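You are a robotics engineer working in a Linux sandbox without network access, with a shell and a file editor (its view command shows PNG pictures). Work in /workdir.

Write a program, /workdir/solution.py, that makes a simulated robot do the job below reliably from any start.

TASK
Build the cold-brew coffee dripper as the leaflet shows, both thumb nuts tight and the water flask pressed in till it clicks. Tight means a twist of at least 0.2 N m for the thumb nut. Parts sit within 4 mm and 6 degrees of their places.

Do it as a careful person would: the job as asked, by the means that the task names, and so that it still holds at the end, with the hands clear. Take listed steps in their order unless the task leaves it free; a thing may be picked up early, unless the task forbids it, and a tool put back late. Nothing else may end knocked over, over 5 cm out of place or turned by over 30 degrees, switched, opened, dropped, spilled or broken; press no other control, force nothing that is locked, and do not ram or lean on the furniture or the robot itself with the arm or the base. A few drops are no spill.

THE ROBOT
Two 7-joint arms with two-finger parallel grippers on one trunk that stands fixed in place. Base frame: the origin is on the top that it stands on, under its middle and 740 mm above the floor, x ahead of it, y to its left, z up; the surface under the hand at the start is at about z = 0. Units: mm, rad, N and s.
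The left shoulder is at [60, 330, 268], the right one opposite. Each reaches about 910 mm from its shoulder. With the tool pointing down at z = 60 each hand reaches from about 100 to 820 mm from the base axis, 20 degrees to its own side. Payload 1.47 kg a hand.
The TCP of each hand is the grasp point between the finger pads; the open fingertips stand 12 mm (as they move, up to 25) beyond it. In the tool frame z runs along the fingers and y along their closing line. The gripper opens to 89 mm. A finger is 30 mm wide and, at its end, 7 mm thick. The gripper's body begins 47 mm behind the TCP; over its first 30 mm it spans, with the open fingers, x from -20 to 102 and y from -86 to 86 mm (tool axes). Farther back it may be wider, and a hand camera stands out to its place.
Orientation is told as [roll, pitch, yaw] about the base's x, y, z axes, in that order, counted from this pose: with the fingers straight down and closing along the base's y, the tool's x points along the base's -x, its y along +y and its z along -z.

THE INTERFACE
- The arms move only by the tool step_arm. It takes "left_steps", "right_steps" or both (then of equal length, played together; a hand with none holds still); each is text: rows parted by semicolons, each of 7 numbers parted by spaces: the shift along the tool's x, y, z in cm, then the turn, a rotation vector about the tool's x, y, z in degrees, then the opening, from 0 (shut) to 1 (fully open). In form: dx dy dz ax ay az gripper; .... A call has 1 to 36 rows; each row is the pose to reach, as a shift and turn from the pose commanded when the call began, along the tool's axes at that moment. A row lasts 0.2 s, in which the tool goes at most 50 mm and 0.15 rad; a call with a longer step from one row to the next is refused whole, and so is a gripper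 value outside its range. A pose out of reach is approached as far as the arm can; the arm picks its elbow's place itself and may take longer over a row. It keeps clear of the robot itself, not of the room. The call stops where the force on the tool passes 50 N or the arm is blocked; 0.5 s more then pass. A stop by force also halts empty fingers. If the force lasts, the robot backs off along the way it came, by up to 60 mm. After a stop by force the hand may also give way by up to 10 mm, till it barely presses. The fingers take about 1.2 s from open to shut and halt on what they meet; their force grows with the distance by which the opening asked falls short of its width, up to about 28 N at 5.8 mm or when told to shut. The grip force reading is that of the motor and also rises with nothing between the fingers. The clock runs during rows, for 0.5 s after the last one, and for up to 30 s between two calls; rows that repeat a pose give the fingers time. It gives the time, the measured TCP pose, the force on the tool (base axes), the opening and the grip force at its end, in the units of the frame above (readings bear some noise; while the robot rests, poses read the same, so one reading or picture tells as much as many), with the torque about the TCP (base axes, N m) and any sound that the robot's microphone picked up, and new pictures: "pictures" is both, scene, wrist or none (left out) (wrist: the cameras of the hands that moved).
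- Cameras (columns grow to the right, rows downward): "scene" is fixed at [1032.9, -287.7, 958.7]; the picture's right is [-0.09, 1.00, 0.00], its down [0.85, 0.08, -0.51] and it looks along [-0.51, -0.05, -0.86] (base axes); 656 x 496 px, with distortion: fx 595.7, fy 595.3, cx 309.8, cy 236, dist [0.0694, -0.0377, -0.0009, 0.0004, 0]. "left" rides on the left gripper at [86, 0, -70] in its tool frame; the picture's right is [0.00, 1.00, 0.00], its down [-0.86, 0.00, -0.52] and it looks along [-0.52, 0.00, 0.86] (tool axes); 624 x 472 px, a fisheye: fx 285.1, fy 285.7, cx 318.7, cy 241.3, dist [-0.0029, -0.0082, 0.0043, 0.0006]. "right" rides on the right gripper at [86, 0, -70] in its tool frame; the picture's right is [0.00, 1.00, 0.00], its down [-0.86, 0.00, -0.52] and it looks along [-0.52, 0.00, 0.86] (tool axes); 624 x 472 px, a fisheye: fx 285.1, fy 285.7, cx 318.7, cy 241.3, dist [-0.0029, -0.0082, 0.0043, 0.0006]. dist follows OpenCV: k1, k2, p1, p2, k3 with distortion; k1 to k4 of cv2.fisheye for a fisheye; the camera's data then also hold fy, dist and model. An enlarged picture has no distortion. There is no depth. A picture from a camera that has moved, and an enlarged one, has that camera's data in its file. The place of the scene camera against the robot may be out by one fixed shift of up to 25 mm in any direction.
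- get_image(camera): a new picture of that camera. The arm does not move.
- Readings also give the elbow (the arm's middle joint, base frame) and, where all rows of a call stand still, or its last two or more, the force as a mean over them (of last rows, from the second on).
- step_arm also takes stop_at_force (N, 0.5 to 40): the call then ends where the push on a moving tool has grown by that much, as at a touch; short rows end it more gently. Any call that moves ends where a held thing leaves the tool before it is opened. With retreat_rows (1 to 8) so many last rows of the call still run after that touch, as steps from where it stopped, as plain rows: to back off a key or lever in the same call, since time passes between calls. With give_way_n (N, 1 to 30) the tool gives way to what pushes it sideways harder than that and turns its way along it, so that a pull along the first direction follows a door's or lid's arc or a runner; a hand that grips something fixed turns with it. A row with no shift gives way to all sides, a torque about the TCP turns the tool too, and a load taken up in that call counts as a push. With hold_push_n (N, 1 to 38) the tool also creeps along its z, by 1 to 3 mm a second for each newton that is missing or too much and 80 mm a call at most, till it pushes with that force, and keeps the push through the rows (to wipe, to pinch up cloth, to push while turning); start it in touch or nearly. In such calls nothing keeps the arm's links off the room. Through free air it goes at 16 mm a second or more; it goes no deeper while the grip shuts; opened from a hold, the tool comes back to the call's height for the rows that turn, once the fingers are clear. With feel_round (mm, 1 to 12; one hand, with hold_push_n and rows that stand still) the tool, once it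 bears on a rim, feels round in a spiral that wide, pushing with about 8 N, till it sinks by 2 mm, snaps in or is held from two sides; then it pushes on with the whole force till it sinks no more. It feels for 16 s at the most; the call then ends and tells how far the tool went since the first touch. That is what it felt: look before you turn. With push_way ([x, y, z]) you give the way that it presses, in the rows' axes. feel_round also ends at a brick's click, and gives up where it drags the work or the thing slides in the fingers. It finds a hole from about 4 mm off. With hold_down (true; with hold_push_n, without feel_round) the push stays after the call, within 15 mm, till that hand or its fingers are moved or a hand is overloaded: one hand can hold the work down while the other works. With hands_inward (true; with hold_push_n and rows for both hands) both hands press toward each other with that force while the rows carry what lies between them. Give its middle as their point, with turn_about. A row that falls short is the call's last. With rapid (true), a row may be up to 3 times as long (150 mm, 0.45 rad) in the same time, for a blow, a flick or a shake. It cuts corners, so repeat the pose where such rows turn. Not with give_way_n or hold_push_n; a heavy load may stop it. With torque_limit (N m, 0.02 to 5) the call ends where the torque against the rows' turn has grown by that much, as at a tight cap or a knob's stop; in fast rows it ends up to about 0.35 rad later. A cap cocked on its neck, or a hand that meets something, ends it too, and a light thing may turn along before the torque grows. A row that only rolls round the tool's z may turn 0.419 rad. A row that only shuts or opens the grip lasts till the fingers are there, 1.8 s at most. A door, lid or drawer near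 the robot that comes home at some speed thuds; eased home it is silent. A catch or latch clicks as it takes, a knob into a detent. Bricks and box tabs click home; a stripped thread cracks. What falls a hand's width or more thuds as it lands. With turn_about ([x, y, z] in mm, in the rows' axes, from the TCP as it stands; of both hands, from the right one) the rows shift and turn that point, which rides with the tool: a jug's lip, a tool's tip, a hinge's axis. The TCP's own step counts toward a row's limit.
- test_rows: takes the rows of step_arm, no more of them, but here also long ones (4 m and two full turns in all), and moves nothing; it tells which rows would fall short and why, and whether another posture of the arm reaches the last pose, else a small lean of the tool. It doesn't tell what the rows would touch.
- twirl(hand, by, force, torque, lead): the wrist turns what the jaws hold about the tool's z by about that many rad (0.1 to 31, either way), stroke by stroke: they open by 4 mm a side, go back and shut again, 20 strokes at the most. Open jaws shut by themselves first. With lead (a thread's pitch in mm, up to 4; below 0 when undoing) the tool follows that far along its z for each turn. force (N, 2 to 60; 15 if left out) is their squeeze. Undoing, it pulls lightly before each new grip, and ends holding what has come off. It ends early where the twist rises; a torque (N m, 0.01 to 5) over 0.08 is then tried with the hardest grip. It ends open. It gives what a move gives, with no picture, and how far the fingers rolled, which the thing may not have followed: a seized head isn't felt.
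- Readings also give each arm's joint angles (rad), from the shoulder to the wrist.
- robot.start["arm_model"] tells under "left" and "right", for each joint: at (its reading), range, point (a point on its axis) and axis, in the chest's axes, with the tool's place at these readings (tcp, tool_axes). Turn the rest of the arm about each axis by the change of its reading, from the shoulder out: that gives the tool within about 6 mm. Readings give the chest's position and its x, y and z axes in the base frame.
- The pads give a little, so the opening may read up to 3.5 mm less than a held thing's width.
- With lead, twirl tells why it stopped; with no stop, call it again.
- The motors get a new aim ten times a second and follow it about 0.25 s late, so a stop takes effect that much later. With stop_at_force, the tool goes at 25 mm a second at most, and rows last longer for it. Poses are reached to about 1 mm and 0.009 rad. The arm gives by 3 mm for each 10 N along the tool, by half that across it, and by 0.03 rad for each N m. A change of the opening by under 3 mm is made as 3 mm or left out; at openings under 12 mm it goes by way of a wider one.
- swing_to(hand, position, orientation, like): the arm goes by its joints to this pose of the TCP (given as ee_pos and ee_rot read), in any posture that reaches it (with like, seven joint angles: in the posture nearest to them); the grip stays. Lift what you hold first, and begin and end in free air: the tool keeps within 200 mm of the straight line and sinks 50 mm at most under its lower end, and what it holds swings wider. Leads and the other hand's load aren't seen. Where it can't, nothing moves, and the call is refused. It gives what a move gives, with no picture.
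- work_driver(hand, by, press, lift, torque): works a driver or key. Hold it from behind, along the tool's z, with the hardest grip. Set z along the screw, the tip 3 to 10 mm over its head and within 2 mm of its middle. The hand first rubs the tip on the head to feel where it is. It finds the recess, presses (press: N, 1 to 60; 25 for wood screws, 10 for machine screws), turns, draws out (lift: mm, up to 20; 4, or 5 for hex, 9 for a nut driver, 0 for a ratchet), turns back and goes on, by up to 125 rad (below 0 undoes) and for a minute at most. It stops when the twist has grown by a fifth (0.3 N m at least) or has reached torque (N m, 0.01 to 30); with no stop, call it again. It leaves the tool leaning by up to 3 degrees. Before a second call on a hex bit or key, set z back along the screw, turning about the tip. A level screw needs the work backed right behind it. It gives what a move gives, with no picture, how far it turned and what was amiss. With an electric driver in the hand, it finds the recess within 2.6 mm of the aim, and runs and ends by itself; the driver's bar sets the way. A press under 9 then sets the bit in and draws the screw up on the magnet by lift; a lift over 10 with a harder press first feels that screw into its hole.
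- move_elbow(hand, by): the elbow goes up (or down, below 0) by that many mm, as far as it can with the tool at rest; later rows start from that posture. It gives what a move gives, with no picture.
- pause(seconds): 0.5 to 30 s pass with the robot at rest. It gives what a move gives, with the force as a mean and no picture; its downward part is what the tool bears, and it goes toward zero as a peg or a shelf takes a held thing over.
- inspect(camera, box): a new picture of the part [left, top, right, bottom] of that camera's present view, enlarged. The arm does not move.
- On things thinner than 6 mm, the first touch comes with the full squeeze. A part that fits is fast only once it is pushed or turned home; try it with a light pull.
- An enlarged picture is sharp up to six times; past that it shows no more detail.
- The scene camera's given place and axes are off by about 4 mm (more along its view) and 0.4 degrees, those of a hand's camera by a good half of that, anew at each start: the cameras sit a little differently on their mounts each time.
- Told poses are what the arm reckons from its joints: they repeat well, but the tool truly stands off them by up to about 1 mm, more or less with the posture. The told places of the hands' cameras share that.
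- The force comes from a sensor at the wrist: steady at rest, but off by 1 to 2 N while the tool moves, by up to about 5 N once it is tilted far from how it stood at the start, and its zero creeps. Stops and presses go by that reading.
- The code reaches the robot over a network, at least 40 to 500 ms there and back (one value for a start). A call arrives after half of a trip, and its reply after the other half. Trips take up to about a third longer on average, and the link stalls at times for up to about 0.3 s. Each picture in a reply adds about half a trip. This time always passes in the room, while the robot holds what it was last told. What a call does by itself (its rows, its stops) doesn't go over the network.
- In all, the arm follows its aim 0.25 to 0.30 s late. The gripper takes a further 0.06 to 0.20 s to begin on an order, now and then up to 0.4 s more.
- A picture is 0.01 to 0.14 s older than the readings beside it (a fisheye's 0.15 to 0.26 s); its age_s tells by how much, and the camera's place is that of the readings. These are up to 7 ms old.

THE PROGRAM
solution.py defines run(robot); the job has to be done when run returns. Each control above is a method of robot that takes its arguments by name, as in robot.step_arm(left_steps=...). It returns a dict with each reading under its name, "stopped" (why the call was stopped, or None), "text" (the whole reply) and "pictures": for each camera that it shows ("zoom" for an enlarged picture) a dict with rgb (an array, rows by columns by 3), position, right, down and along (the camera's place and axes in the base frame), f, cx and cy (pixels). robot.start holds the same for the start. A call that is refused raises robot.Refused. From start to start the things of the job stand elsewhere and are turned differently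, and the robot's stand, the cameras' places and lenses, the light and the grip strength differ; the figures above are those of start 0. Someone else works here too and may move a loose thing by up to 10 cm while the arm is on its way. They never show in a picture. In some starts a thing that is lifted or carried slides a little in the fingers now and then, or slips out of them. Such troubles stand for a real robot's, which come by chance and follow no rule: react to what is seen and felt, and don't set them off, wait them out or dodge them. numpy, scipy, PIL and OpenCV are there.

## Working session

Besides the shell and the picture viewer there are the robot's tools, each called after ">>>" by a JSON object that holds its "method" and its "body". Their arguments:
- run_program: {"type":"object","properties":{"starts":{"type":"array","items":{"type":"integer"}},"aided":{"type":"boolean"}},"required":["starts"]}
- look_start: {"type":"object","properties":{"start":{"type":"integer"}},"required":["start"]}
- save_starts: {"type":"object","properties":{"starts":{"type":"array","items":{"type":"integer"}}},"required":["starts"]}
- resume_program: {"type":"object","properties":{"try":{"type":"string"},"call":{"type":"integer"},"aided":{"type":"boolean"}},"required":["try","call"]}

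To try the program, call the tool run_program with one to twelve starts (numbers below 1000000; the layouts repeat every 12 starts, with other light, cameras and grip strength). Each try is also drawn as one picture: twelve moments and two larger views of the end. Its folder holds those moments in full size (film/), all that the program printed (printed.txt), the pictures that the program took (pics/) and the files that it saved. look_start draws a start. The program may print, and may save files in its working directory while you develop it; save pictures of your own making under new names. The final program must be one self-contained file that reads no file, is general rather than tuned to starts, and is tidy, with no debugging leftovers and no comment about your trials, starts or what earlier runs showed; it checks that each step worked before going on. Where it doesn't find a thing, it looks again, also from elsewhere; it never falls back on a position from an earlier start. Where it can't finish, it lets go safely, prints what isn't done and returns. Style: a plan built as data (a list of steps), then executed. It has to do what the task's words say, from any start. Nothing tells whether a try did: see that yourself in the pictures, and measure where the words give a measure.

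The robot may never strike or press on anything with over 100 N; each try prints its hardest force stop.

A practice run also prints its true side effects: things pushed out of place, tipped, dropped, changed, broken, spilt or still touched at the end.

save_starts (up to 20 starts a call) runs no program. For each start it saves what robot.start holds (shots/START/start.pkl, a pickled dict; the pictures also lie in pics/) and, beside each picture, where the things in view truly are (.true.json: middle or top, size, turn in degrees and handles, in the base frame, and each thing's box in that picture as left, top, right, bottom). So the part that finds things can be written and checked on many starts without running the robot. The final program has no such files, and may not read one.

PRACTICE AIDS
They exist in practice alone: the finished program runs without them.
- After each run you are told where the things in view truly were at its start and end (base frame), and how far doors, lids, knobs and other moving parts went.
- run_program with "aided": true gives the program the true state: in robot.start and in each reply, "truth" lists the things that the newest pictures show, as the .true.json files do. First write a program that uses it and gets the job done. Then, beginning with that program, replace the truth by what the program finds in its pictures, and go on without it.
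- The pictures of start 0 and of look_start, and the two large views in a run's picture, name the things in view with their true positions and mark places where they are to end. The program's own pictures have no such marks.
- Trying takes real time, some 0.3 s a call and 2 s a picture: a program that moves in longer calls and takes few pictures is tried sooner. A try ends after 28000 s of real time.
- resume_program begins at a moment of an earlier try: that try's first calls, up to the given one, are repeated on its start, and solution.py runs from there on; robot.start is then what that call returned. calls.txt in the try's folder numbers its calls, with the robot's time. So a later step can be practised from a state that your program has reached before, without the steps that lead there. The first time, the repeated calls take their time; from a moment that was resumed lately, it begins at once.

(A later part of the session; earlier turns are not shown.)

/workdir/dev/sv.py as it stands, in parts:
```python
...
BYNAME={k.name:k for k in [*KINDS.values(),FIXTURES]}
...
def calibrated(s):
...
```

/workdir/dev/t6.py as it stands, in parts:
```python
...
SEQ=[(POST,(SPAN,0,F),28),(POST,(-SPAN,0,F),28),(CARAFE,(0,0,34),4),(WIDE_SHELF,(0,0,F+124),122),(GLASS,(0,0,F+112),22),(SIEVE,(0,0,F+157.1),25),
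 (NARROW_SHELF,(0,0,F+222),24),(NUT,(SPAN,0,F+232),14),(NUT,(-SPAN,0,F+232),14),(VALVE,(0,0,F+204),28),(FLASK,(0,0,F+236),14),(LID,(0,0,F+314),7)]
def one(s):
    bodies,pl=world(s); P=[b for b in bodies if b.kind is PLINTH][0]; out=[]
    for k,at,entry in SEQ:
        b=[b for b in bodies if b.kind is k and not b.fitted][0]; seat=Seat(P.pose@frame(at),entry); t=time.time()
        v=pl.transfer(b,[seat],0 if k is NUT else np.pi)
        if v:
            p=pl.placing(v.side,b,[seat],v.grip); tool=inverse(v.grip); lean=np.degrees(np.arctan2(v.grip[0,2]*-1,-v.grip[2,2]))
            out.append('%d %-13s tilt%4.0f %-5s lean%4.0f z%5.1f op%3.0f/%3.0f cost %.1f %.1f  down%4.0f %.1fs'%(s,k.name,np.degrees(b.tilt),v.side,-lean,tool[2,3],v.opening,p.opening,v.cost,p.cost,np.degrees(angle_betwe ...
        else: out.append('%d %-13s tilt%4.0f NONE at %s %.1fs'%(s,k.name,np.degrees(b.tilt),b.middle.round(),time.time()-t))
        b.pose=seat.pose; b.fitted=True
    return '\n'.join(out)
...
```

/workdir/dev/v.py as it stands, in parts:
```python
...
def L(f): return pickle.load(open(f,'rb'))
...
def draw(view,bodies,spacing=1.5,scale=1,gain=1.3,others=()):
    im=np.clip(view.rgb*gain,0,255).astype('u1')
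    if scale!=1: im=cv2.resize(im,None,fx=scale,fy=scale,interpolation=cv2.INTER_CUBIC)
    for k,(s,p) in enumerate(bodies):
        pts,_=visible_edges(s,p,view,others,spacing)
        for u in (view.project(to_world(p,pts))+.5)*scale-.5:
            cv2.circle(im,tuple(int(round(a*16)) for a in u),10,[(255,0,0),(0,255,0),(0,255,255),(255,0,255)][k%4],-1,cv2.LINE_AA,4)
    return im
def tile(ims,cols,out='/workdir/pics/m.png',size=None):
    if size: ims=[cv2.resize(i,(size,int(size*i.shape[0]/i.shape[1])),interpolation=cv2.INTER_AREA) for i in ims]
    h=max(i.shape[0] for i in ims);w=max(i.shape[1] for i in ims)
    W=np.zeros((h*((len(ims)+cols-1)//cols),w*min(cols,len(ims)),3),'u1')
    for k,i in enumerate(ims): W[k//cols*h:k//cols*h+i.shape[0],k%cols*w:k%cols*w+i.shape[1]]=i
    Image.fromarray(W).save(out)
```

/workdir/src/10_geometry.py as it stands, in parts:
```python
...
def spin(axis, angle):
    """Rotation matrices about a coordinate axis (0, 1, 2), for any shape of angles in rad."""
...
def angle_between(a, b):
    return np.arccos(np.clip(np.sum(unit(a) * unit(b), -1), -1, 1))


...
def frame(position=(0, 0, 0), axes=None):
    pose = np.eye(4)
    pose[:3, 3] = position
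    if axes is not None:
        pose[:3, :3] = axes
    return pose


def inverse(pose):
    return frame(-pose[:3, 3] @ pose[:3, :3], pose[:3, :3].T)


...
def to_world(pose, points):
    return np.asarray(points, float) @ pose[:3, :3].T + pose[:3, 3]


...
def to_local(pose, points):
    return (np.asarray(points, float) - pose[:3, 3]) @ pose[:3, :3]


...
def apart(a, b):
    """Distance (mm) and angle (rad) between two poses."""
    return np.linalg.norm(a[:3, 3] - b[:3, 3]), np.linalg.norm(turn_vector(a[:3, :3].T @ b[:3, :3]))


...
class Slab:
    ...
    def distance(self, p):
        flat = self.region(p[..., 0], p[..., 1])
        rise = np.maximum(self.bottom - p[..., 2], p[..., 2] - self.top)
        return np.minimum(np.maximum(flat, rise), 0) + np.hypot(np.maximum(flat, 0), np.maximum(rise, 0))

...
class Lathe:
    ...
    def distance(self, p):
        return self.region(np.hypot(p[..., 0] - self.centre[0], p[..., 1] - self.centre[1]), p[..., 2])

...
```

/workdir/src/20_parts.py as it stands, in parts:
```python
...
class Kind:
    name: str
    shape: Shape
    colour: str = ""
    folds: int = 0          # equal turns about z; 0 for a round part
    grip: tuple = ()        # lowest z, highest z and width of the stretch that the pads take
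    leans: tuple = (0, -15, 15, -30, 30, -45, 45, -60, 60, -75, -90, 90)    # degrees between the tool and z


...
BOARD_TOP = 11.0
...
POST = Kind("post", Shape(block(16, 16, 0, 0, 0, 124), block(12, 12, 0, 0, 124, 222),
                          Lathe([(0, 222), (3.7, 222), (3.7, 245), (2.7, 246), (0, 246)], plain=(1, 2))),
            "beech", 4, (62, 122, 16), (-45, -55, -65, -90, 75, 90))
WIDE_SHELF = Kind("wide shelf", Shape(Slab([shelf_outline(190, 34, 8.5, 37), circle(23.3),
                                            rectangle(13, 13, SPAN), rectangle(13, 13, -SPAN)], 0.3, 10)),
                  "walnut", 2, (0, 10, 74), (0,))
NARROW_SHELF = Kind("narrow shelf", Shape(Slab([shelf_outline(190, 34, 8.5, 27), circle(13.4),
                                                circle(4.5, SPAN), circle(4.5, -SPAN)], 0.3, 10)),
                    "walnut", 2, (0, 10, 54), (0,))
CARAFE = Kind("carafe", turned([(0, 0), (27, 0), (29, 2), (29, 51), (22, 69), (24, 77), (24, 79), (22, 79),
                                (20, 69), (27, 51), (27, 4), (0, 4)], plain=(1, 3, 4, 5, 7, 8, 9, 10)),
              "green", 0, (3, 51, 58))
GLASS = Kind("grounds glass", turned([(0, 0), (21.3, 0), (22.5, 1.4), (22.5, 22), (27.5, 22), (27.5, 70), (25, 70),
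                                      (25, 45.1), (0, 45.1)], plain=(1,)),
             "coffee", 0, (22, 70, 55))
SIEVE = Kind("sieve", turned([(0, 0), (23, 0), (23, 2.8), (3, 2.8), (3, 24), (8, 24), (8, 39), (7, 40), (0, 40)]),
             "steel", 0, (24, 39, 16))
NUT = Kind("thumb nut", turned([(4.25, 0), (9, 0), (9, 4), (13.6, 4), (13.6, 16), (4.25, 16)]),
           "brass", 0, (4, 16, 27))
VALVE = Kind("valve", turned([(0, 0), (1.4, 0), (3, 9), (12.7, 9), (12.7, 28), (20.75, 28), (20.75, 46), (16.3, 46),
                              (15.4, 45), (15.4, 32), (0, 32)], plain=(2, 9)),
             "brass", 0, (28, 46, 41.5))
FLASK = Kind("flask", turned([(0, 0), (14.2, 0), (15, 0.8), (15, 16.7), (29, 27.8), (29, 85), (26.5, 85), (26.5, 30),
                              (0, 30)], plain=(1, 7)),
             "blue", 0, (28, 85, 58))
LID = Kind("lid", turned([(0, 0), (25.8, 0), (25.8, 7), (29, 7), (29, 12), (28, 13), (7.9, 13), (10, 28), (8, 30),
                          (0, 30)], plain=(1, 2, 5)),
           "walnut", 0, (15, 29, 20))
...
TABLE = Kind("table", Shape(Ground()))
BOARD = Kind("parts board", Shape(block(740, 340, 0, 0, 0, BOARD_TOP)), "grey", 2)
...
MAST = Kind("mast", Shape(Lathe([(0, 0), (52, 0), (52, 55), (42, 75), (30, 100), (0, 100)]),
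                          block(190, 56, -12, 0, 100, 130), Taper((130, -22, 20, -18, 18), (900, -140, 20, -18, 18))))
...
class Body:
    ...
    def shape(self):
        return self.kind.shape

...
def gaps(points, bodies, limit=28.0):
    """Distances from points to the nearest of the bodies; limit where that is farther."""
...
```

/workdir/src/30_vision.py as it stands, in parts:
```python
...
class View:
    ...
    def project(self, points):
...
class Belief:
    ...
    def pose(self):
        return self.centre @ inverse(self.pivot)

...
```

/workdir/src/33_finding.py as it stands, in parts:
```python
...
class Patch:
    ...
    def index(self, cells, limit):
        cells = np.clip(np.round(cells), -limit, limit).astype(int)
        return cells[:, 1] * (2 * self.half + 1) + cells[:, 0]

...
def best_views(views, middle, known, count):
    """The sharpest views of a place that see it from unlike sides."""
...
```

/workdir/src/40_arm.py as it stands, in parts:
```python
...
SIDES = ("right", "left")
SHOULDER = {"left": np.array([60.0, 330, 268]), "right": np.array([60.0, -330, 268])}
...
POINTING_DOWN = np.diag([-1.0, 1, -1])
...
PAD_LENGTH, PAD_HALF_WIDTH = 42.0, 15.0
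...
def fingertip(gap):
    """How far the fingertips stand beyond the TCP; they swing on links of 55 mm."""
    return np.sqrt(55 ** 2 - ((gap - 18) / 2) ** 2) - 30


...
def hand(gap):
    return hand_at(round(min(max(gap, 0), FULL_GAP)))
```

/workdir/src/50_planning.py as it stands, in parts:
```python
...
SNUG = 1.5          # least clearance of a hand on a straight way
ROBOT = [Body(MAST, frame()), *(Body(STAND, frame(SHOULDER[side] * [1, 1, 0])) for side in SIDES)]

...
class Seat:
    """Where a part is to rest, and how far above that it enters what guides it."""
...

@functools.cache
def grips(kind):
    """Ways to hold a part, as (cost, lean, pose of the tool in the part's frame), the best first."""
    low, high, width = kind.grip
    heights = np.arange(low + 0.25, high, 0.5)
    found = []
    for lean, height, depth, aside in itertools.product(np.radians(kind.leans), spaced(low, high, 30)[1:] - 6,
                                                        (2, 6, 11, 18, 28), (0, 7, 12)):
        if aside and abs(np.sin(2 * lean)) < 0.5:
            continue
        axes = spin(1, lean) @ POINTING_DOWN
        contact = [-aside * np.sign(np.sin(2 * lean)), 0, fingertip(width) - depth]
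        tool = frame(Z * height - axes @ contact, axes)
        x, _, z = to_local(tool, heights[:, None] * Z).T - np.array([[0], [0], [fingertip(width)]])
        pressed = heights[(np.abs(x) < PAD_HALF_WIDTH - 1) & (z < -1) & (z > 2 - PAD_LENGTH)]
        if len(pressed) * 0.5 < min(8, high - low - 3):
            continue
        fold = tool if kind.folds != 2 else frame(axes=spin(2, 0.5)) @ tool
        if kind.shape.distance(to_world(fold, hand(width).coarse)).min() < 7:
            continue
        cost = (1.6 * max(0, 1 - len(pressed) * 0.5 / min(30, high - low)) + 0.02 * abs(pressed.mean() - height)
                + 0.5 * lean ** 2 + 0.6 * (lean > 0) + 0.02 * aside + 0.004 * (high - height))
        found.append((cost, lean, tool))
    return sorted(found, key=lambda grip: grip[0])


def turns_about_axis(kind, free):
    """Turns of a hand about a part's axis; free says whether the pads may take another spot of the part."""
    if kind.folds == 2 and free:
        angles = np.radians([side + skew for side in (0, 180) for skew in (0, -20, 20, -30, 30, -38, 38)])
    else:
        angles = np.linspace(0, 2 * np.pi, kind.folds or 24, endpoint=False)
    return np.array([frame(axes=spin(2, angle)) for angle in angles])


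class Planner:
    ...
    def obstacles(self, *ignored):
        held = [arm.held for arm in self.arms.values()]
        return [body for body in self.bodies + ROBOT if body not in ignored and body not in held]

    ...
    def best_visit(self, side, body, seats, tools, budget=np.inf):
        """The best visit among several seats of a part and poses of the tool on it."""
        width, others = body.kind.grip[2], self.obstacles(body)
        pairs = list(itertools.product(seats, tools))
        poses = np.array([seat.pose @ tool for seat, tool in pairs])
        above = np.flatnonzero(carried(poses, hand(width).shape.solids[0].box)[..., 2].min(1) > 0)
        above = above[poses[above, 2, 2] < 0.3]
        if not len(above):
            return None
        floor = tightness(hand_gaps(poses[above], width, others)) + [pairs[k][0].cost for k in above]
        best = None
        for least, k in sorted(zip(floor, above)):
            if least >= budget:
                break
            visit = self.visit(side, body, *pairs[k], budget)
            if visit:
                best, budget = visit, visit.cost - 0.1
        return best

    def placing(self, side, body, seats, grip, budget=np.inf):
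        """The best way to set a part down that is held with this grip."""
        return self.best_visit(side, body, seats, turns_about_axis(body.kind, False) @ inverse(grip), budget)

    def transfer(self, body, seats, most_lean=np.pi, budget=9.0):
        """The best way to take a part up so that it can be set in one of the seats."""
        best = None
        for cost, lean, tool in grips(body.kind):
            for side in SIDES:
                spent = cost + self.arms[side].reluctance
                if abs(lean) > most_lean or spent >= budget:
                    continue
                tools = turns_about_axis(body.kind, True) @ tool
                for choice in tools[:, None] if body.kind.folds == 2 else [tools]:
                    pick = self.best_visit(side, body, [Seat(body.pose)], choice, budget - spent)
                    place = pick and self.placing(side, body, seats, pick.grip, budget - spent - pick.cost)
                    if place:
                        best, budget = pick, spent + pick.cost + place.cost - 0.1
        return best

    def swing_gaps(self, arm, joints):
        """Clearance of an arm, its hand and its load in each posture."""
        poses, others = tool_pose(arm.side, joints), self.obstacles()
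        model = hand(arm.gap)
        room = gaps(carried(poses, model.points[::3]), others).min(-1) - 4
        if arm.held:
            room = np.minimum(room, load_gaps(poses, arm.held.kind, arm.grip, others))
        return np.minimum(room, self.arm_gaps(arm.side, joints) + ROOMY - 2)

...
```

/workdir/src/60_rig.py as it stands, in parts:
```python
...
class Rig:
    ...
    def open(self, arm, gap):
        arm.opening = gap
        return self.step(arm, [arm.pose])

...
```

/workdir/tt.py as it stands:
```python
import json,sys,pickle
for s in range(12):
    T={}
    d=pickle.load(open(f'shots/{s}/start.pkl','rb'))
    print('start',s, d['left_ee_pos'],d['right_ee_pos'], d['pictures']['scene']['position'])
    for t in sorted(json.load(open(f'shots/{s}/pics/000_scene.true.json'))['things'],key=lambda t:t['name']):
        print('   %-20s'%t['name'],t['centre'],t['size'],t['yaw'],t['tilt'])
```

View /workdir/pics/m.png

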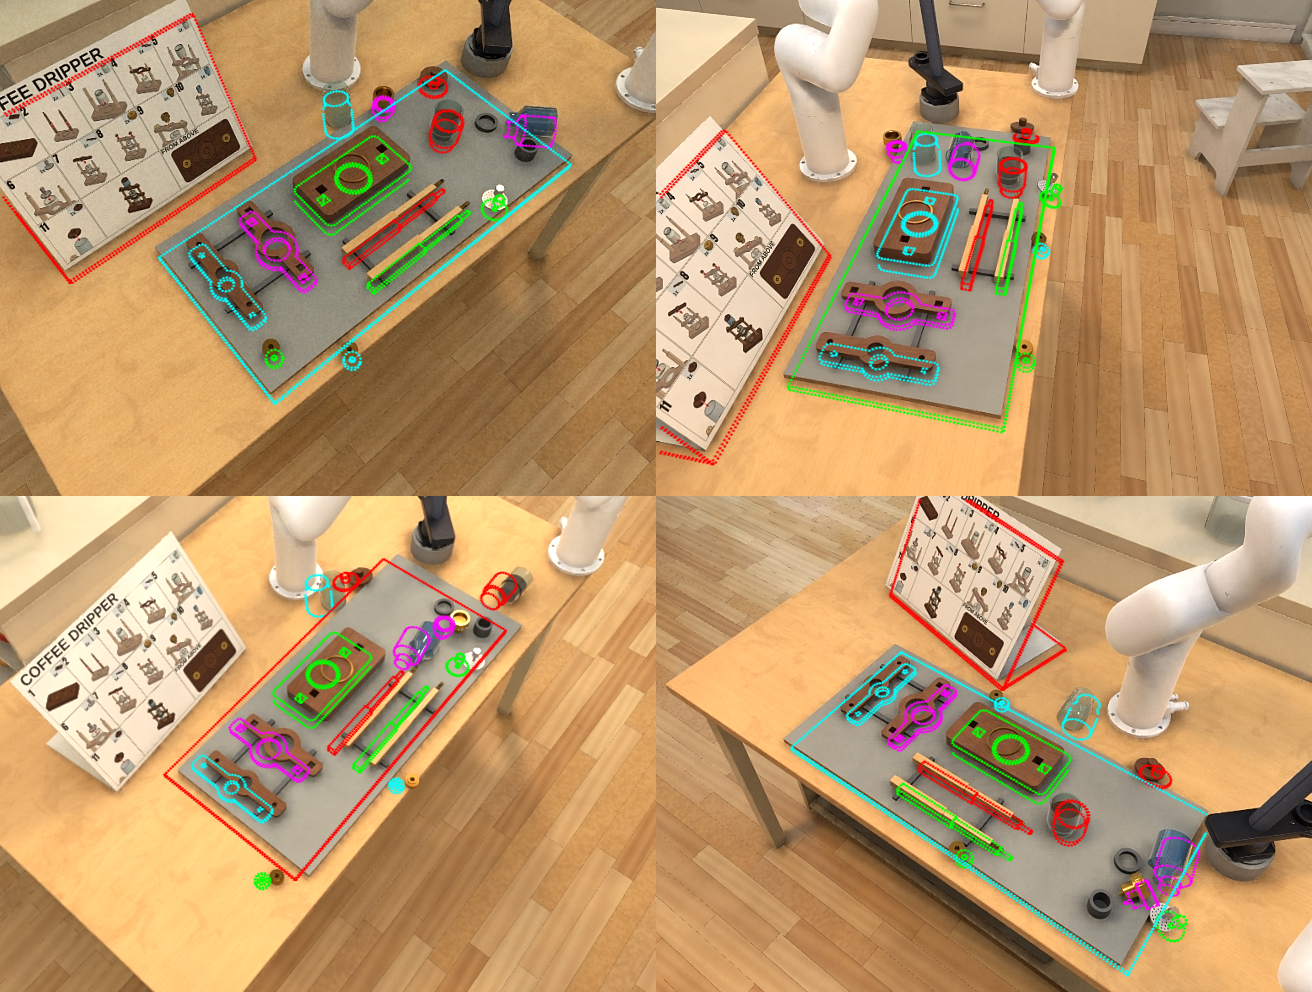

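```bash
cd /workdir; python3 - <<'EOF'
s=open('src/20_parts.py').read()
s=s.replace('''           "brass", 0, (4, 16, 27))''','''           "brass", 0, (4, 16, 27), (0, -20, 20, -45, 45, -90, 90, -135, 135, -160, 160, 180))''')
s=s.replace("(0, -15, 15, -30, 30, -45, 45, -60, 60, -75, -90, 90)    # degrees between the tool and z",
 "(0, -15, 15, -30, 30, -45, 45, -60, 60, -75, -90, 90, -135, 135)    # degrees from the tool to -z")
open('src/20_parts.py','w').write(s)
s=open('src/50_planning.py').read()
s=s.replace('''        if aside and abs(np.sin(2 * lean)) < 0.5:
            continue
        axes = spin(1, lean) @ POINTING_DOWN
        contact = [-aside * np.sign(np.sin(2 * lean)), 0, fingertip(width) - depth]
''','''        if aside and abs(np.sin(2 * lean)) < 0.5 and (kind is not NUT or aside > 7):
            continue
        axes = spin(1, lean) @ POINTING_DOWN
        contact = [-aside * np.sign(np.sin(2 * lean) + 0.01), 0, fingertip(width) - depth]
''')
s=s.replace('''+ 0.5 * lean ** 2 + 0.6 * (lean > 0)''','''+ 0.5 * np.arcsin(np.sin(lean)) ** 2 + 0.6 * (lean > 0)''')
s=s.replace("found.append((cost, lean, tool))","found.append((cost, lean == aside == 0, tool))")
s=s.replace('"""Ways to hold a part, as (cost, lean, pose of the tool in the part\'s frame), the best first."""','"""Ways to hold a part, as (cost, whether the tool is on its axis, the tool in its frame), the best first."""')
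s=s.replace('''    def transfer(self, body, seats, most_lean=np.pi, budget=9.0):''','''    def transfer(self, body, seats, axial=False, budget=9.0):''')
s=s.replace("for cost, lean, tool in grips(body.kind):","for cost, on_axis, tool in grips(body.kind):")
s=s.replace("if abs(lean) > most_lean or spent >= budget:","if (axial and not on_axis) or spent >= budget:")
s=s.replace('''    def swing_gaps(self''','''    def resting_places(self, body, lying):
        """Seats on free spots of the board: for a part that stands as it will in the dripper, or for one that lies."""
        board = next(other for other in self.bodies if other.kind is BOARD)
        spots = to_world(board.pose, list(itertools.product(range(-300, 301, 20), range(-110, 111, 20), [BOARD_TOP])))
        standing = [other for other in self.obstacles(body) if other.kind not in (BOARD, TABLE)]
        room = np.min([gaps(spots + Z * z, standing, 110) for z in (5, 60, 130)], 0)
        merits = room - np.abs(np.linalg.norm(spots - SHOULDER["right"] * [1, 1, 0], axis=1) - 450) / 8
        seats = []
        for _ in range(3):
            spot = spots[np.argmax(merits)]
            merits[np.linalg.norm(spots - spot, axis=1) < 120] = -np.inf
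            for yaw in np.arange(0, 2 * np.pi, np.pi / 2 if lying or body.kind.folds else 7):
                axes = spin(2, yaw) @ spin(1, np.pi / 2 * lying)
                lowest = ((body.shape.corners - body.shape.middle) @ axes[2]).min()
                seats.append(Seat(frame(spot - axes @ body.shape.middle - lowest * Z, axes)))
        return seats

    def swing_gaps(self''')
open('src/50_planning.py','w').write(s)
s=open('dev/t6.py').read()
s=s.replace("v=pl.transfer(b,[seat],0 if k is NUT else np.pi)","""v=pl.transfer(b,[seat],k is NUT)
        for _ in range(3):
            if v: break
            for lying in (False,True):
                seats=pl.resting_places(b,lying); r=pl.transfer(b,seats)
                if r: break
            if not r: break
            p=pl.placing(r.side,b,seats,r.grip); tool=inverse(r.grip)
            out.append('%d RELAY %s tilt%4.0f lying %d %s lean %.0f %s op %.0f cost %.1f %.1f down %.0f %.0f to %s %.1fs'%(s,k.name,np.degrees(b.tilt),lying,r.side,-np.degrees(np.arctan2(r.grip[0,2]*-1,-r.grip[2,2])),to_world(r.grip,b.shape.middle).round(),r.opening,r.cost,p.cost,np.degrees(angle_between(r.pose[:3,2],-Z)),np.degrees(angle_between(p.pose[:3,2],-Z)),p.pose[:3,3].round(),time.time()-t))
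            b.pose=p.pose@p.grip
            v=pl.transfer(b,[seat],k is NUT)""")
s=s.replace("    for k,at,entry in SEQ:\n","    for k,at,entry in SEQ:\n        if k not in ONLY:\n            b=[b for b in bodies if b.kind is k and not b.fitted][0]; b.pose=P.pose@frame(at); b.fitted=True; continue\n")
s=s.replace("F=6\n","F=6\nONLY=(NUT,CARAFE)\n")
open('dev/t6.py','w').write(s)
EOF
cd dev; export OMP_NUM_THREADS=1 OPENBLAS_NUM_THREADS=1; timeout 570 python3 t6.py 1 2 3 5 6 7 8 9 | grep  "RELAY\|NONE"
```

```text
1 RELAY thumb nut tilt   3 lying 0 right lean 0 [-7.  0. 21.] op 53 cost 1.1 0.5 down 3 0 to [ 663. -326.   40.] 2.3s
2 RELAY thumb nut tilt   2 lying 0 right lean 0 [-7.  0. 21.] op 53 cost 1.1 0.6 down 2 0 to [324. -44.  40.] 2.3s
3 RELAY thumb nut tilt  25 lying 0 right lean -20 [13.  0. 21.] op 53 cost 0.5 0.7 down 5 20 to [341. -20.  42.] 3.3s
5 RELAY carafe tilt  90 lying 1 right lean -75 [-18.  -0.  10.] op 84 cost 0.6 0.1 down 21 15 to [ 458. -175.   56.] 13.1s
6 thumb nut     tilt  44 NONE at [ 713. -286.    8.] 1.6s
7 RELAY thumb nut tilt   2 lying 0 right lean 0 [-7.  0. 21.] op 53 cost 0.6 0.4 down 2 0 to [351. -16.  40.] 1.7s
7 RELAY thumb nut tilt  24 lying 0 right lean -20 [13.  0. 21.] op 53 cost 0.4 0.7 down 4 20 to [342. -19.  43.] 3.4s
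8 RELAY thumb nut tilt  25 lying 0 right lean -20 [13.  0. 21.] op 53 cost 0.6 0.7 down 5 20 to [ 613. -284.   44.] 3.9s
8 RELAY thumb nut tilt   2 lying 0 right lean -20 [13. -0. 21.] op 53 cost 1.1 0.7 down 21 20 to [ 613. -284.   44.] 2.6s
9 thumb nut     tilt 179 NONE at [ 772. -429.    9.] 0.6s
9 thumb nut     tilt 178 NONE at [ 605. -150.    9.] 0.7s
```

```bash
cd /workdir; python3 tt.py | awk '/^start/{s=$2} /nut/{print s,$0}'; cd dev; cat > t7.py <<'EOF'
from sv import *
REF=L('ref.pkl')
ims=[]
for s in (6,7,9):
    V,P,info=calibrated(s)
    for b in [Body(BYNAME[n],p) for n,p,a in REF[s] if 'nut' in n]:
        vs=best_views([v for v in V if v.tag=='wide' and v.cam!='scene'],b.middle,[],3)
        for v in vs:
            im=draw(v,[(b.shape,b.pose)],3,5); u=(v.project(b.middle)*5).astype(int); im=np.pad(im,((110,110),(110,110),(0,0)))
            ims.append(im[u[1]:u[1]+220,u[0]:u[0]+220])
tile(ims,6)
EOF
python3 t7.py
```

```text
0    thumb nut            [709.0, -375.0, 19.0] [27.0, 27.0, 16.0] -100.0 0
0    thumb nut            [697.0, -249.0, 8.0] [27.0, 27.0, 16.0] 62.0 0
1    thumb nut            [450.0, -21.0, 8.0] [27.0, 27.0, 16.0] 45.0 0
1    thumb nut            [629.0, -232.0, 19.0] [27.0, 27.0, 16.0] 2.0 0
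2    thumb nut            [371.0, -424.0, 19.0] [27.0, 27.0, 16.0] -159.0 0
2    thumb nut            [718.0, -283.0, 8.0] [27.0, 27.0, 16.0] -159.0 0
3    thumb nut            [704.0, -268.0, 8.0] [27.0, 27.0, 16.0] 178.0 0
3    thumb nut            [516.0, -89.0, 11.0] [27.0, 27.0, 16.0] 130.0 21
4    thumb nut            [708.0, -371.0, 19.0] [27.0, 27.0, 16.0] -97.0 0
4    thumb nut            [714.0, -457.0, 8.0] [27.0, 27.0, 16.0] 50.0 0
5    thumb nut            [474.0, -68.0, 19.0] [27.0, 27.0, 16.0] 70.0 0
5    thumb nut            [343.0, -407.0, 19.0] [27.0, 27.0, 16.0] -152.0 0
6    thumb nut            [646.0, -245.0, 19.0] [27.0, 27.0, 16.0] -39.0 0
6    thumb nut            [712.0, -287.0, 12.0] [27.0, 27.0, 16.0] 155.0 44
7    thumb nut            [586.0, -156.0, 8.0] [27.0, 27.0, 16.0] -168.0 0
7    thumb nut            [627.0, -201.0, 11.0] [27.0, 27.0, 16.0] 152.0 22
8    thumb nut            [507.0, -81.0, 11.0] [27.0, 27.0, 16.0] 122.0 22
8    thumb nut            [767.0, -332.0, 8.0] [27.0, 27.0, 16.0] 25.0 0
9    thumb nut            [774.0, -427.0, 8.0] [27.0, 27.0, 16.0] 11.0 180
9    thumb nut            [607.0, -149.0, 8.0] [27.0, 27.0, 16.0] 83.0 180
10    thumb nut            [673.0, -348.0, 19.0] [27.0, 27.0, 16.0] -8.0 0
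10    thumb nut            [722.0, -411.0, 19.0] [27.0, 27.0, 16.0] 24.0 0
11    thumb nut            [693.0, -492.0, 8.0] [27.0, 27.0, 16.0] -125.0 0
11    thumb nut            [620.0, -567.0, 8.0] [27.0, 27.0, 16.0] -145.0 0
```

View /workdir/pics/m.png

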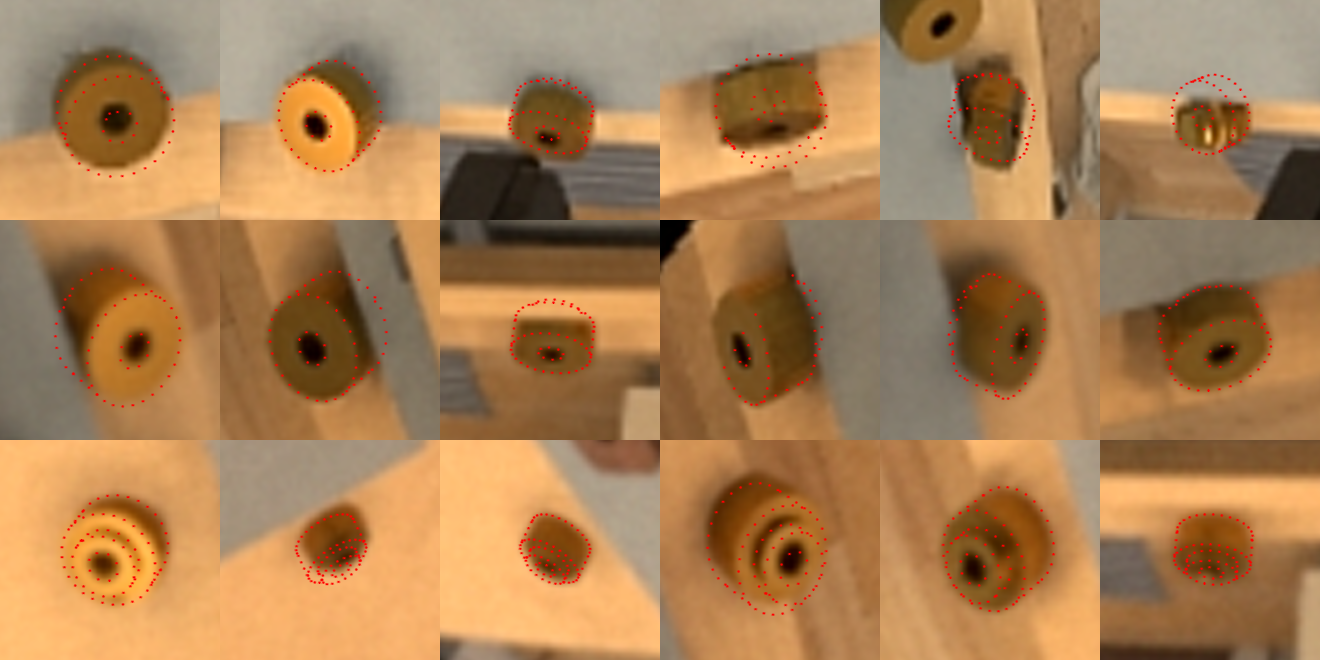

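```bash
cd /workdir; python3 - <<'EOF'
s=open('src/50_planning.py').read()
i=s.index('@functools.cache\ndef grips'); j=s.index('def turns_about_axis')
s=s[:i]+'''@functools.cache
def grips(kind):
    """Ways to hold a part, as (cost, whether the tool is on its axis, the tool in its frame), the best first."""
    low, high, width = kind.grip
    heights = np.arange(low + 0.25, high, 0.5)
    shoulders = hand(width).coarse
    found = []
    for lean in np.radians(kind.leans):
        axes, options = spin(1, lean) @ POINTING_DOWN, []
        for aside, depth in itertools.product(np.arange(-24, 25, 2.0), np.arange(-24, 29, 2.0)):
            tool = frame(Z * (low + high) / 2 - axes @ [aside, 0, fingertip(width) - depth], axes)
            x, _, z = to_local(tool, heights[:, None] * Z).T - np.array([[0], [0], [fingertip(width)]])
            pressed = (np.abs(x) < PAD_HALF_WIDTH - 2.5) & (z < -1) & (z > 2 - PAD_LENGTH)
            if pressed.sum() * 0.5 >= min(6 + (high - low) / 6 - 2, 14):
                options.append((1.8 * max(0, 1 - pressed.sum() * 0.5 / min(27, high - low - 2))
                                + 0.04 * abs(x[pressed].mean()) + 0.03 * max(0, 5 + z[pressed].mean())
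                                + 0.004 * (high - heights[pressed].mean()) + 0.003 * depth
                                + 0.5 * np.arcsin(np.sin(lean)) ** 2 + 0.6 * (lean > 0), lean == aside == 0, tool))
        kept = []
        for option in sorted(options, key=lambda option: option[0]):
            tool = option[2] if kind.folds != 2 else frame(axes=spin(2, 0.5)) @ option[2]
            if ((option[1] or kind.folds != 2)
                    and all(apart(option[2], other[2])[0] > 1 + (high - low) / 7 for other in kept)
                    and kind.shape.distance(to_world(tool, shoulders)).min() > 7):
                kept.append(option)
        found += kept
    return sorted(found, key=lambda grip: grip[0])


'''+s[j:]
s=s.replace('''        best = None
        for cost, on_axis, tool in grips(body.kind):
            for side in SIDES:
                spent = cost + self.arms[side].reluctance
                if (axial and not on_axis) or spent >= budget:
                    continue''','''        best, hope = None, budget
        for cost, on_axis, tool in grips(body.kind):
            for side in SIDES:
                spent = cost + self.arms[side].reluctance
                if (axial and not on_axis) or spent >= hope:
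                    continue''')
s=s.replace('''                        best, budget = pick, spent + pick.cost + place.cost - 0.1
''','''                        best, budget = pick, spent + pick.cost + place.cost - 0.1
                        hope = budget - 0.6 * (pick.cost + place.cost) ** 0.5
''')
open('src/50_planning.py','w').write(s)
EOF
cd dev; export OMP_NUM_THREADS=1 OPENBLAS_NUM_THREADS=1; python3 -c "
from sv import *
for k in (POST,WIDE_SHELF,NARROW_SHELF,CARAFE,GLASS,SIEVE,NUT,VALVE,FLASK,LID):
    t=time.time(); g=grips(k); print(k.name,len(g),round(time.time()-t,1),[(round(c,2),a,tl[:3,3].round(1).tolist()) for c,a,tl in g[:3]])
"; timeout 500 python3 t6.py 1 2 3 5 6 7 8 9 | grep  "RELAY\|NONE"
```

```text
post 65 0.7 [(np.float64(0.38), np.False_, [-9.2, 0.0, 115.3]), (np.float64(0.53), np.False_, [-12.0, 0.0, 115.0]), (np.float64(0.58), np.False_, [-8.8, 0.0, 105.5])]
wide shelf 7 0.0 [(np.float64(0.03), np.True_, [0.0, 0.0, 18.3]), (np.float64(0.04), np.True_, [0.0, 0.0, 14.3]), (np.float64(0.06), np.True_, [0.0, 0.0, 10.3])]
narrow shelf 7 0.0 [(np.float64(0.03), np.True_, [0.0, 0.0, 23.0]), (np.float64(0.04), np.True_, [0.0, 0.0, 19.0]), (np.float64(0.06), np.True_, [0.0, 0.0, 15.0])]
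carafe 132 1.3 [(np.float64(0.39), np.False_, [-6.5, 0.0, 42.0]), (np.float64(0.45), np.False_, [-5.1, 0.0, 19.1]), (np.float64(0.46), np.False_, [-5.4, 0.0, 48.4])]
grounds glass 161 1.4 [(np.float64(0.07), np.True_, [0.0, 0.0, 63.8]), (np.float64(0.13), np.False_, [-1.6, 0.0, 59.8]), (np.float64(0.23), np.False_, [-3.4, 0.0, 59.9])]
sieve 572 2.3 [(np.float64(0.05), np.True_, [0.0, 0.0, 48.5]), (np.float64(0.07), np.True_, [0.0, 0.0, 44.5]), (np.float64(0.08), np.True_, [0.0, 0.0, 40.5])]
thumb nut 1058 4.0 [(np.float64(0.04), np.True_, [0.0, 0.0, 28.8]), (np.float64(0.05), np.True_, [0.0, 0.0, 24.8]), (np.float64(0.07), np.True_, [0.0, 0.0, 20.8])]
valve 630 2.9 [(np.float64(0.06), np.True_, [0.0, 0.0, 52.7]), (np.float64(0.07), np.True_, [0.0, 0.0, 48.7]), (np.float64(0.08), np.True_, [0.0, 0.0, 44.7])]
flask 113 1.1 [(np.float64(0.06), np.True_, [0.0, 0.0, 77.7]), (np.float64(0.1), np.False_, [-1.6, 0.0, 78.0]), (np.float64(0.22), np.False_, [-3.7, 0.0, 78.9])]
lid 462 1.9 [(np.float64(0.04), np.True_, [0.0, 0.0, 41.0]), (np.float64(0.06), np.True_, [0.0, 0.0, 37.0]), (np.float64(0.07), np.True_, [0.0, 0.0, 33.0])]
1 RELAY thumb nut tilt   3 lying 0 right lean 0 [-6.  0. 23.] op 53 cost 0.5 0.3 down 3 0 to [ 662. -327.   42.] 8.2s
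2 RELAY thumb nut tilt   2 lying 0 right lean 0 [-6.  0. 23.] op 53 cost 0.7 0.4 down 2 0 to [323. -45.  42.] 7.8s
5 RELAY carafe tilt  90 lying 1 right lean -75 [-10.  -0.  12.] op 84 cost 0.7 0.1 down 21 15 to [ 466. -175.   55.] 20.1s
6 RELAY thumb nut tilt  44 lying 0 right lean 0 [-12.   0.  21.] op 53 cost 1.1 0.4 down 44 0 to [333. -21.  38.] 3.5s
7 RELAY thumb nut tilt   2 lying 0 right lean 0 [-6.  0. 23.] op 53 cost 0.4 0.2 down 2 0 to [350. -17.  42.] 1.2s
7 RELAY thumb nut tilt  24 lying 0 right lean -20 [11.  0. 23.] op 53 cost 0.4 0.3 down 4 20 to [344. -20.  44.] 5.5s
9 thumb nut     tilt 179 NONE at [ 772. -429.    9.] 15.6s
9 thumb nut     tilt 178 NONE at [ 605. -150.    9.] 15.7s
```

```bash
cd /workdir; python3 - <<'EOF'
s=open('src/50_planning.py').read()
i=s.index('@functools.cache\ndef grips'); j=s.index('def turns_about_axis')
s=s[:i]+'''@functools.cache
def grips(kind):
    """Ways to hold a part, as (cost, whether the tool is on its axis, the tool in its frame), the best first."""
    low, high, width = kind.grip
    heights, step = np.arange(low + 0.25, high, 0.5), (high - low) ** 1.3 / 22
    found = []
    for lean in np.radians(kind.leans):
        axes, options = spin(1, lean) @ POINTING_DOWN, []
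        for (aside, depth), height in itertools.product(PAD_SPOTS, np.arange(low - 6, high + 6, step)):
            tool = frame(Z * height - axes @ [aside, 0, fingertip(width) - depth], axes)
            x, _, z = to_local(tool, heights[:, None] * Z).T - np.array([[0], [0], [fingertip(width)]])
            pressed = (np.abs(x) < PAD_HALF_WIDTH - 2.5) & (z < -0.5) & (z > 2 - PAD_LENGTH)
            length, axial = pressed.sum() * 0.5, lean == aside == 0
            if length >= 3 + (high - low) / 6 and (axial or kind.folds != 2):
                options.append((1.8 * max(0, 1 - length / min(27, high - low - 2)) + 0.04 * abs(x[pressed].mean())
                                + 0.03 * max(0, 5 + z[pressed].mean()) + 0.004 * (high - heights[pressed].mean())
                                - 0.003 * z[pressed].mean() + 0.5 * np.arcsin(np.sin(lean)) ** 2 + 0.6 * (lean > 0),
                                axial, tool))
        kept = []
        for option in sorted(options, key=lambda option: option[0]):
            tool = option[2] if kind.folds != 2 else frame(axes=spin(2, 0.5)) @ option[2]
            if (all(np.linalg.norm(option[2] - other[2]) > 0.9 * step for other in kept)
                    and kind.shape.distance(to_world(tool, hand(width).coarse)).min() > 7):
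                kept.append(option)
        found += kept
    return sorted(found, key=lambda grip: grip[0])


'''+s[j:]
s=s.replace('''ROBOT = [Body(MAST''','''PAD_SPOTS = [(0, 0), (6, 0), (-6, 0), (11.5, 0), (-11.5, 0), (0, 6), (0, 13), (0, 21)]     # aside, and from the tip
ROBOT = [Body(MAST''')
s=s.replace("seats.append(Seat(frame(spot - axes @ body.shape.middle - lowest * Z, axes)))","seats.append(Seat(frame(spot - axes @ body.shape.middle + (2 * lying - lowest) * Z, axes)))")
open('src/50_planning.py','w').write(s)
s=open('src/20_parts.py').read()
s=s.replace("(0, -20, 20, -45, 45, -90, 90, -135, 135, -160, 160, 180)","(0, -20, 20, -40, 40, -62, 62, -90, 90, -118, 118, 180)")
open('src/20_parts.py','w').write(s)
EOF
cd dev; export OMP_NUM_THREADS=1 OPENBLAS_NUM_THREADS=1; python3 -c "
from sv import *
for k in (POST,WIDE_SHELF,NARROW_SHELF,CARAFE,GLASS,SIEVE,NUT,VALVE,FLASK,LID):
    t=time.time(); g=grips(k); print(k.name,len(g),round(time.time()-t,1),[(float(round(c,2)),int(a),tl[[0,2],3].round(1).tolist()) for c,a,tl in g[:3]])
"; timeout 500 python3 t6.py 9 2 3 5 6 7 8 1 | grep  "RELAY\|NONE"
```

```text
post 68 0.0 [(0.44, 0, [-9.5, 119.1]), (0.46, 0, [-9.5, 109.7]), (0.57, 0, [-13.9, 117.0])]
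wide shelf 33 0.0 [(0.03, 1, [0.0, 17.7]), (0.04, 1, [-0.0, 16.8]), (0.04, 1, [0.0, 18.6])]
narrow shelf 33 0.0 [(0.03, 1, [0.0, 22.3]), (0.04, 1, [-0.0, 21.4]), (0.04, 1, [0.0, 23.2])]
carafe 168 0.1 [(0.43, 0, [-6.9, 41.1]), (0.46, 0, [-5.8, 19.1]), (0.51, 0, [-5.8, 12.1])]
grounds glass 201 0.1 [(0.11, 1, [0.0, 59.7]), (0.18, 0, [-2.3, 59.3]), (0.24, 0, [-0.2, 65.6])]
sieve 854 0.2 [(0.05, 1, [0.0, 50.7]), (0.05, 1, [0.0, 49.3]), (0.06, 1, [0.0, 47.7])]
thumb nut 1004 0.3 [(0.04, 1, [0.0, 30.5]), (0.04, 1, [0.0, 29.5]), (0.04, 1, [0.0, 28.3])]
valve 847 0.2 [(0.06, 1, [0.0, 53.4]), (0.06, 1, [0.0, 51.6]), (0.07, 1, [0.0, 49.6])]
flask 119 0.1 [(0.1, 1, [0.0, 78.1]), (0.18, 0, [-2.1, 73.5]), (0.28, 0, [-5.4, 78.2])]
lid 842 0.2 [(0.05, 1, [0.0, 41.0]), (0.05, 1, [0.0, 39.6]), (0.05, 1, [0.0, 38.3])]
9 RELAY thumb nut tilt 179 lying 1 right lean -118 [-9.  0. 24.] op 43 cost 1.7 0.7 down 61 28 to [ 613. -309.   44.] 19.3s
9 RELAY thumb nut tilt  90 lying 0 right lean 62 [-10.   0.  24.] op 53 cost 0.7 0.7 down 28 62 to [ 482. -147.   40.] 64.5s
9 RELAY thumb nut tilt 178 lying 1 right lean -118 [-9.  0. 24.] op 43 cost 3.2 0.7 down 60 28 to [ 613. -309.   44.] 28.8s
9 RELAY thumb nut tilt  90 lying 0 right lean 62 [-10.   0.  24.] op 53 cost 0.7 0.7 down 28 62 to [ 482. -147.   40.] 74.6s
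2 RELAY thumb nut tilt   2 lying 0 right lean 0 [ 6.  0. 23.] op 53 cost 0.7 0.5 down 2 0 to [323. -45.  42.] 7.7s
6 RELAY thumb nut tilt  44 lying 0 right lean 0 [-12.   0.  22.] op 53 cost 1.2 0.3 down 44 0 to [334. -21.  39.] 4.8s
7 RELAY thumb nut tilt   2 lying 0 right lean 0 [ 6.  0. 22.] op 53 cost 0.4 0.3 down 2 0 to [347. -15.  41.] 2.2s
7 RELAY thumb nut tilt  24 lying 0 right lean -20 [11.  0. 23.] op 53 cost 0.4 0.3 down 4 20 to [344. -20.  45.] 12.0s
1 RELAY thumb nut tilt   3 lying 0 right lean 0 [-6.  0. 23.] op 53 cost 0.5 0.3 down 3 0 to [ 662. -327.   42.] 7.2s
```

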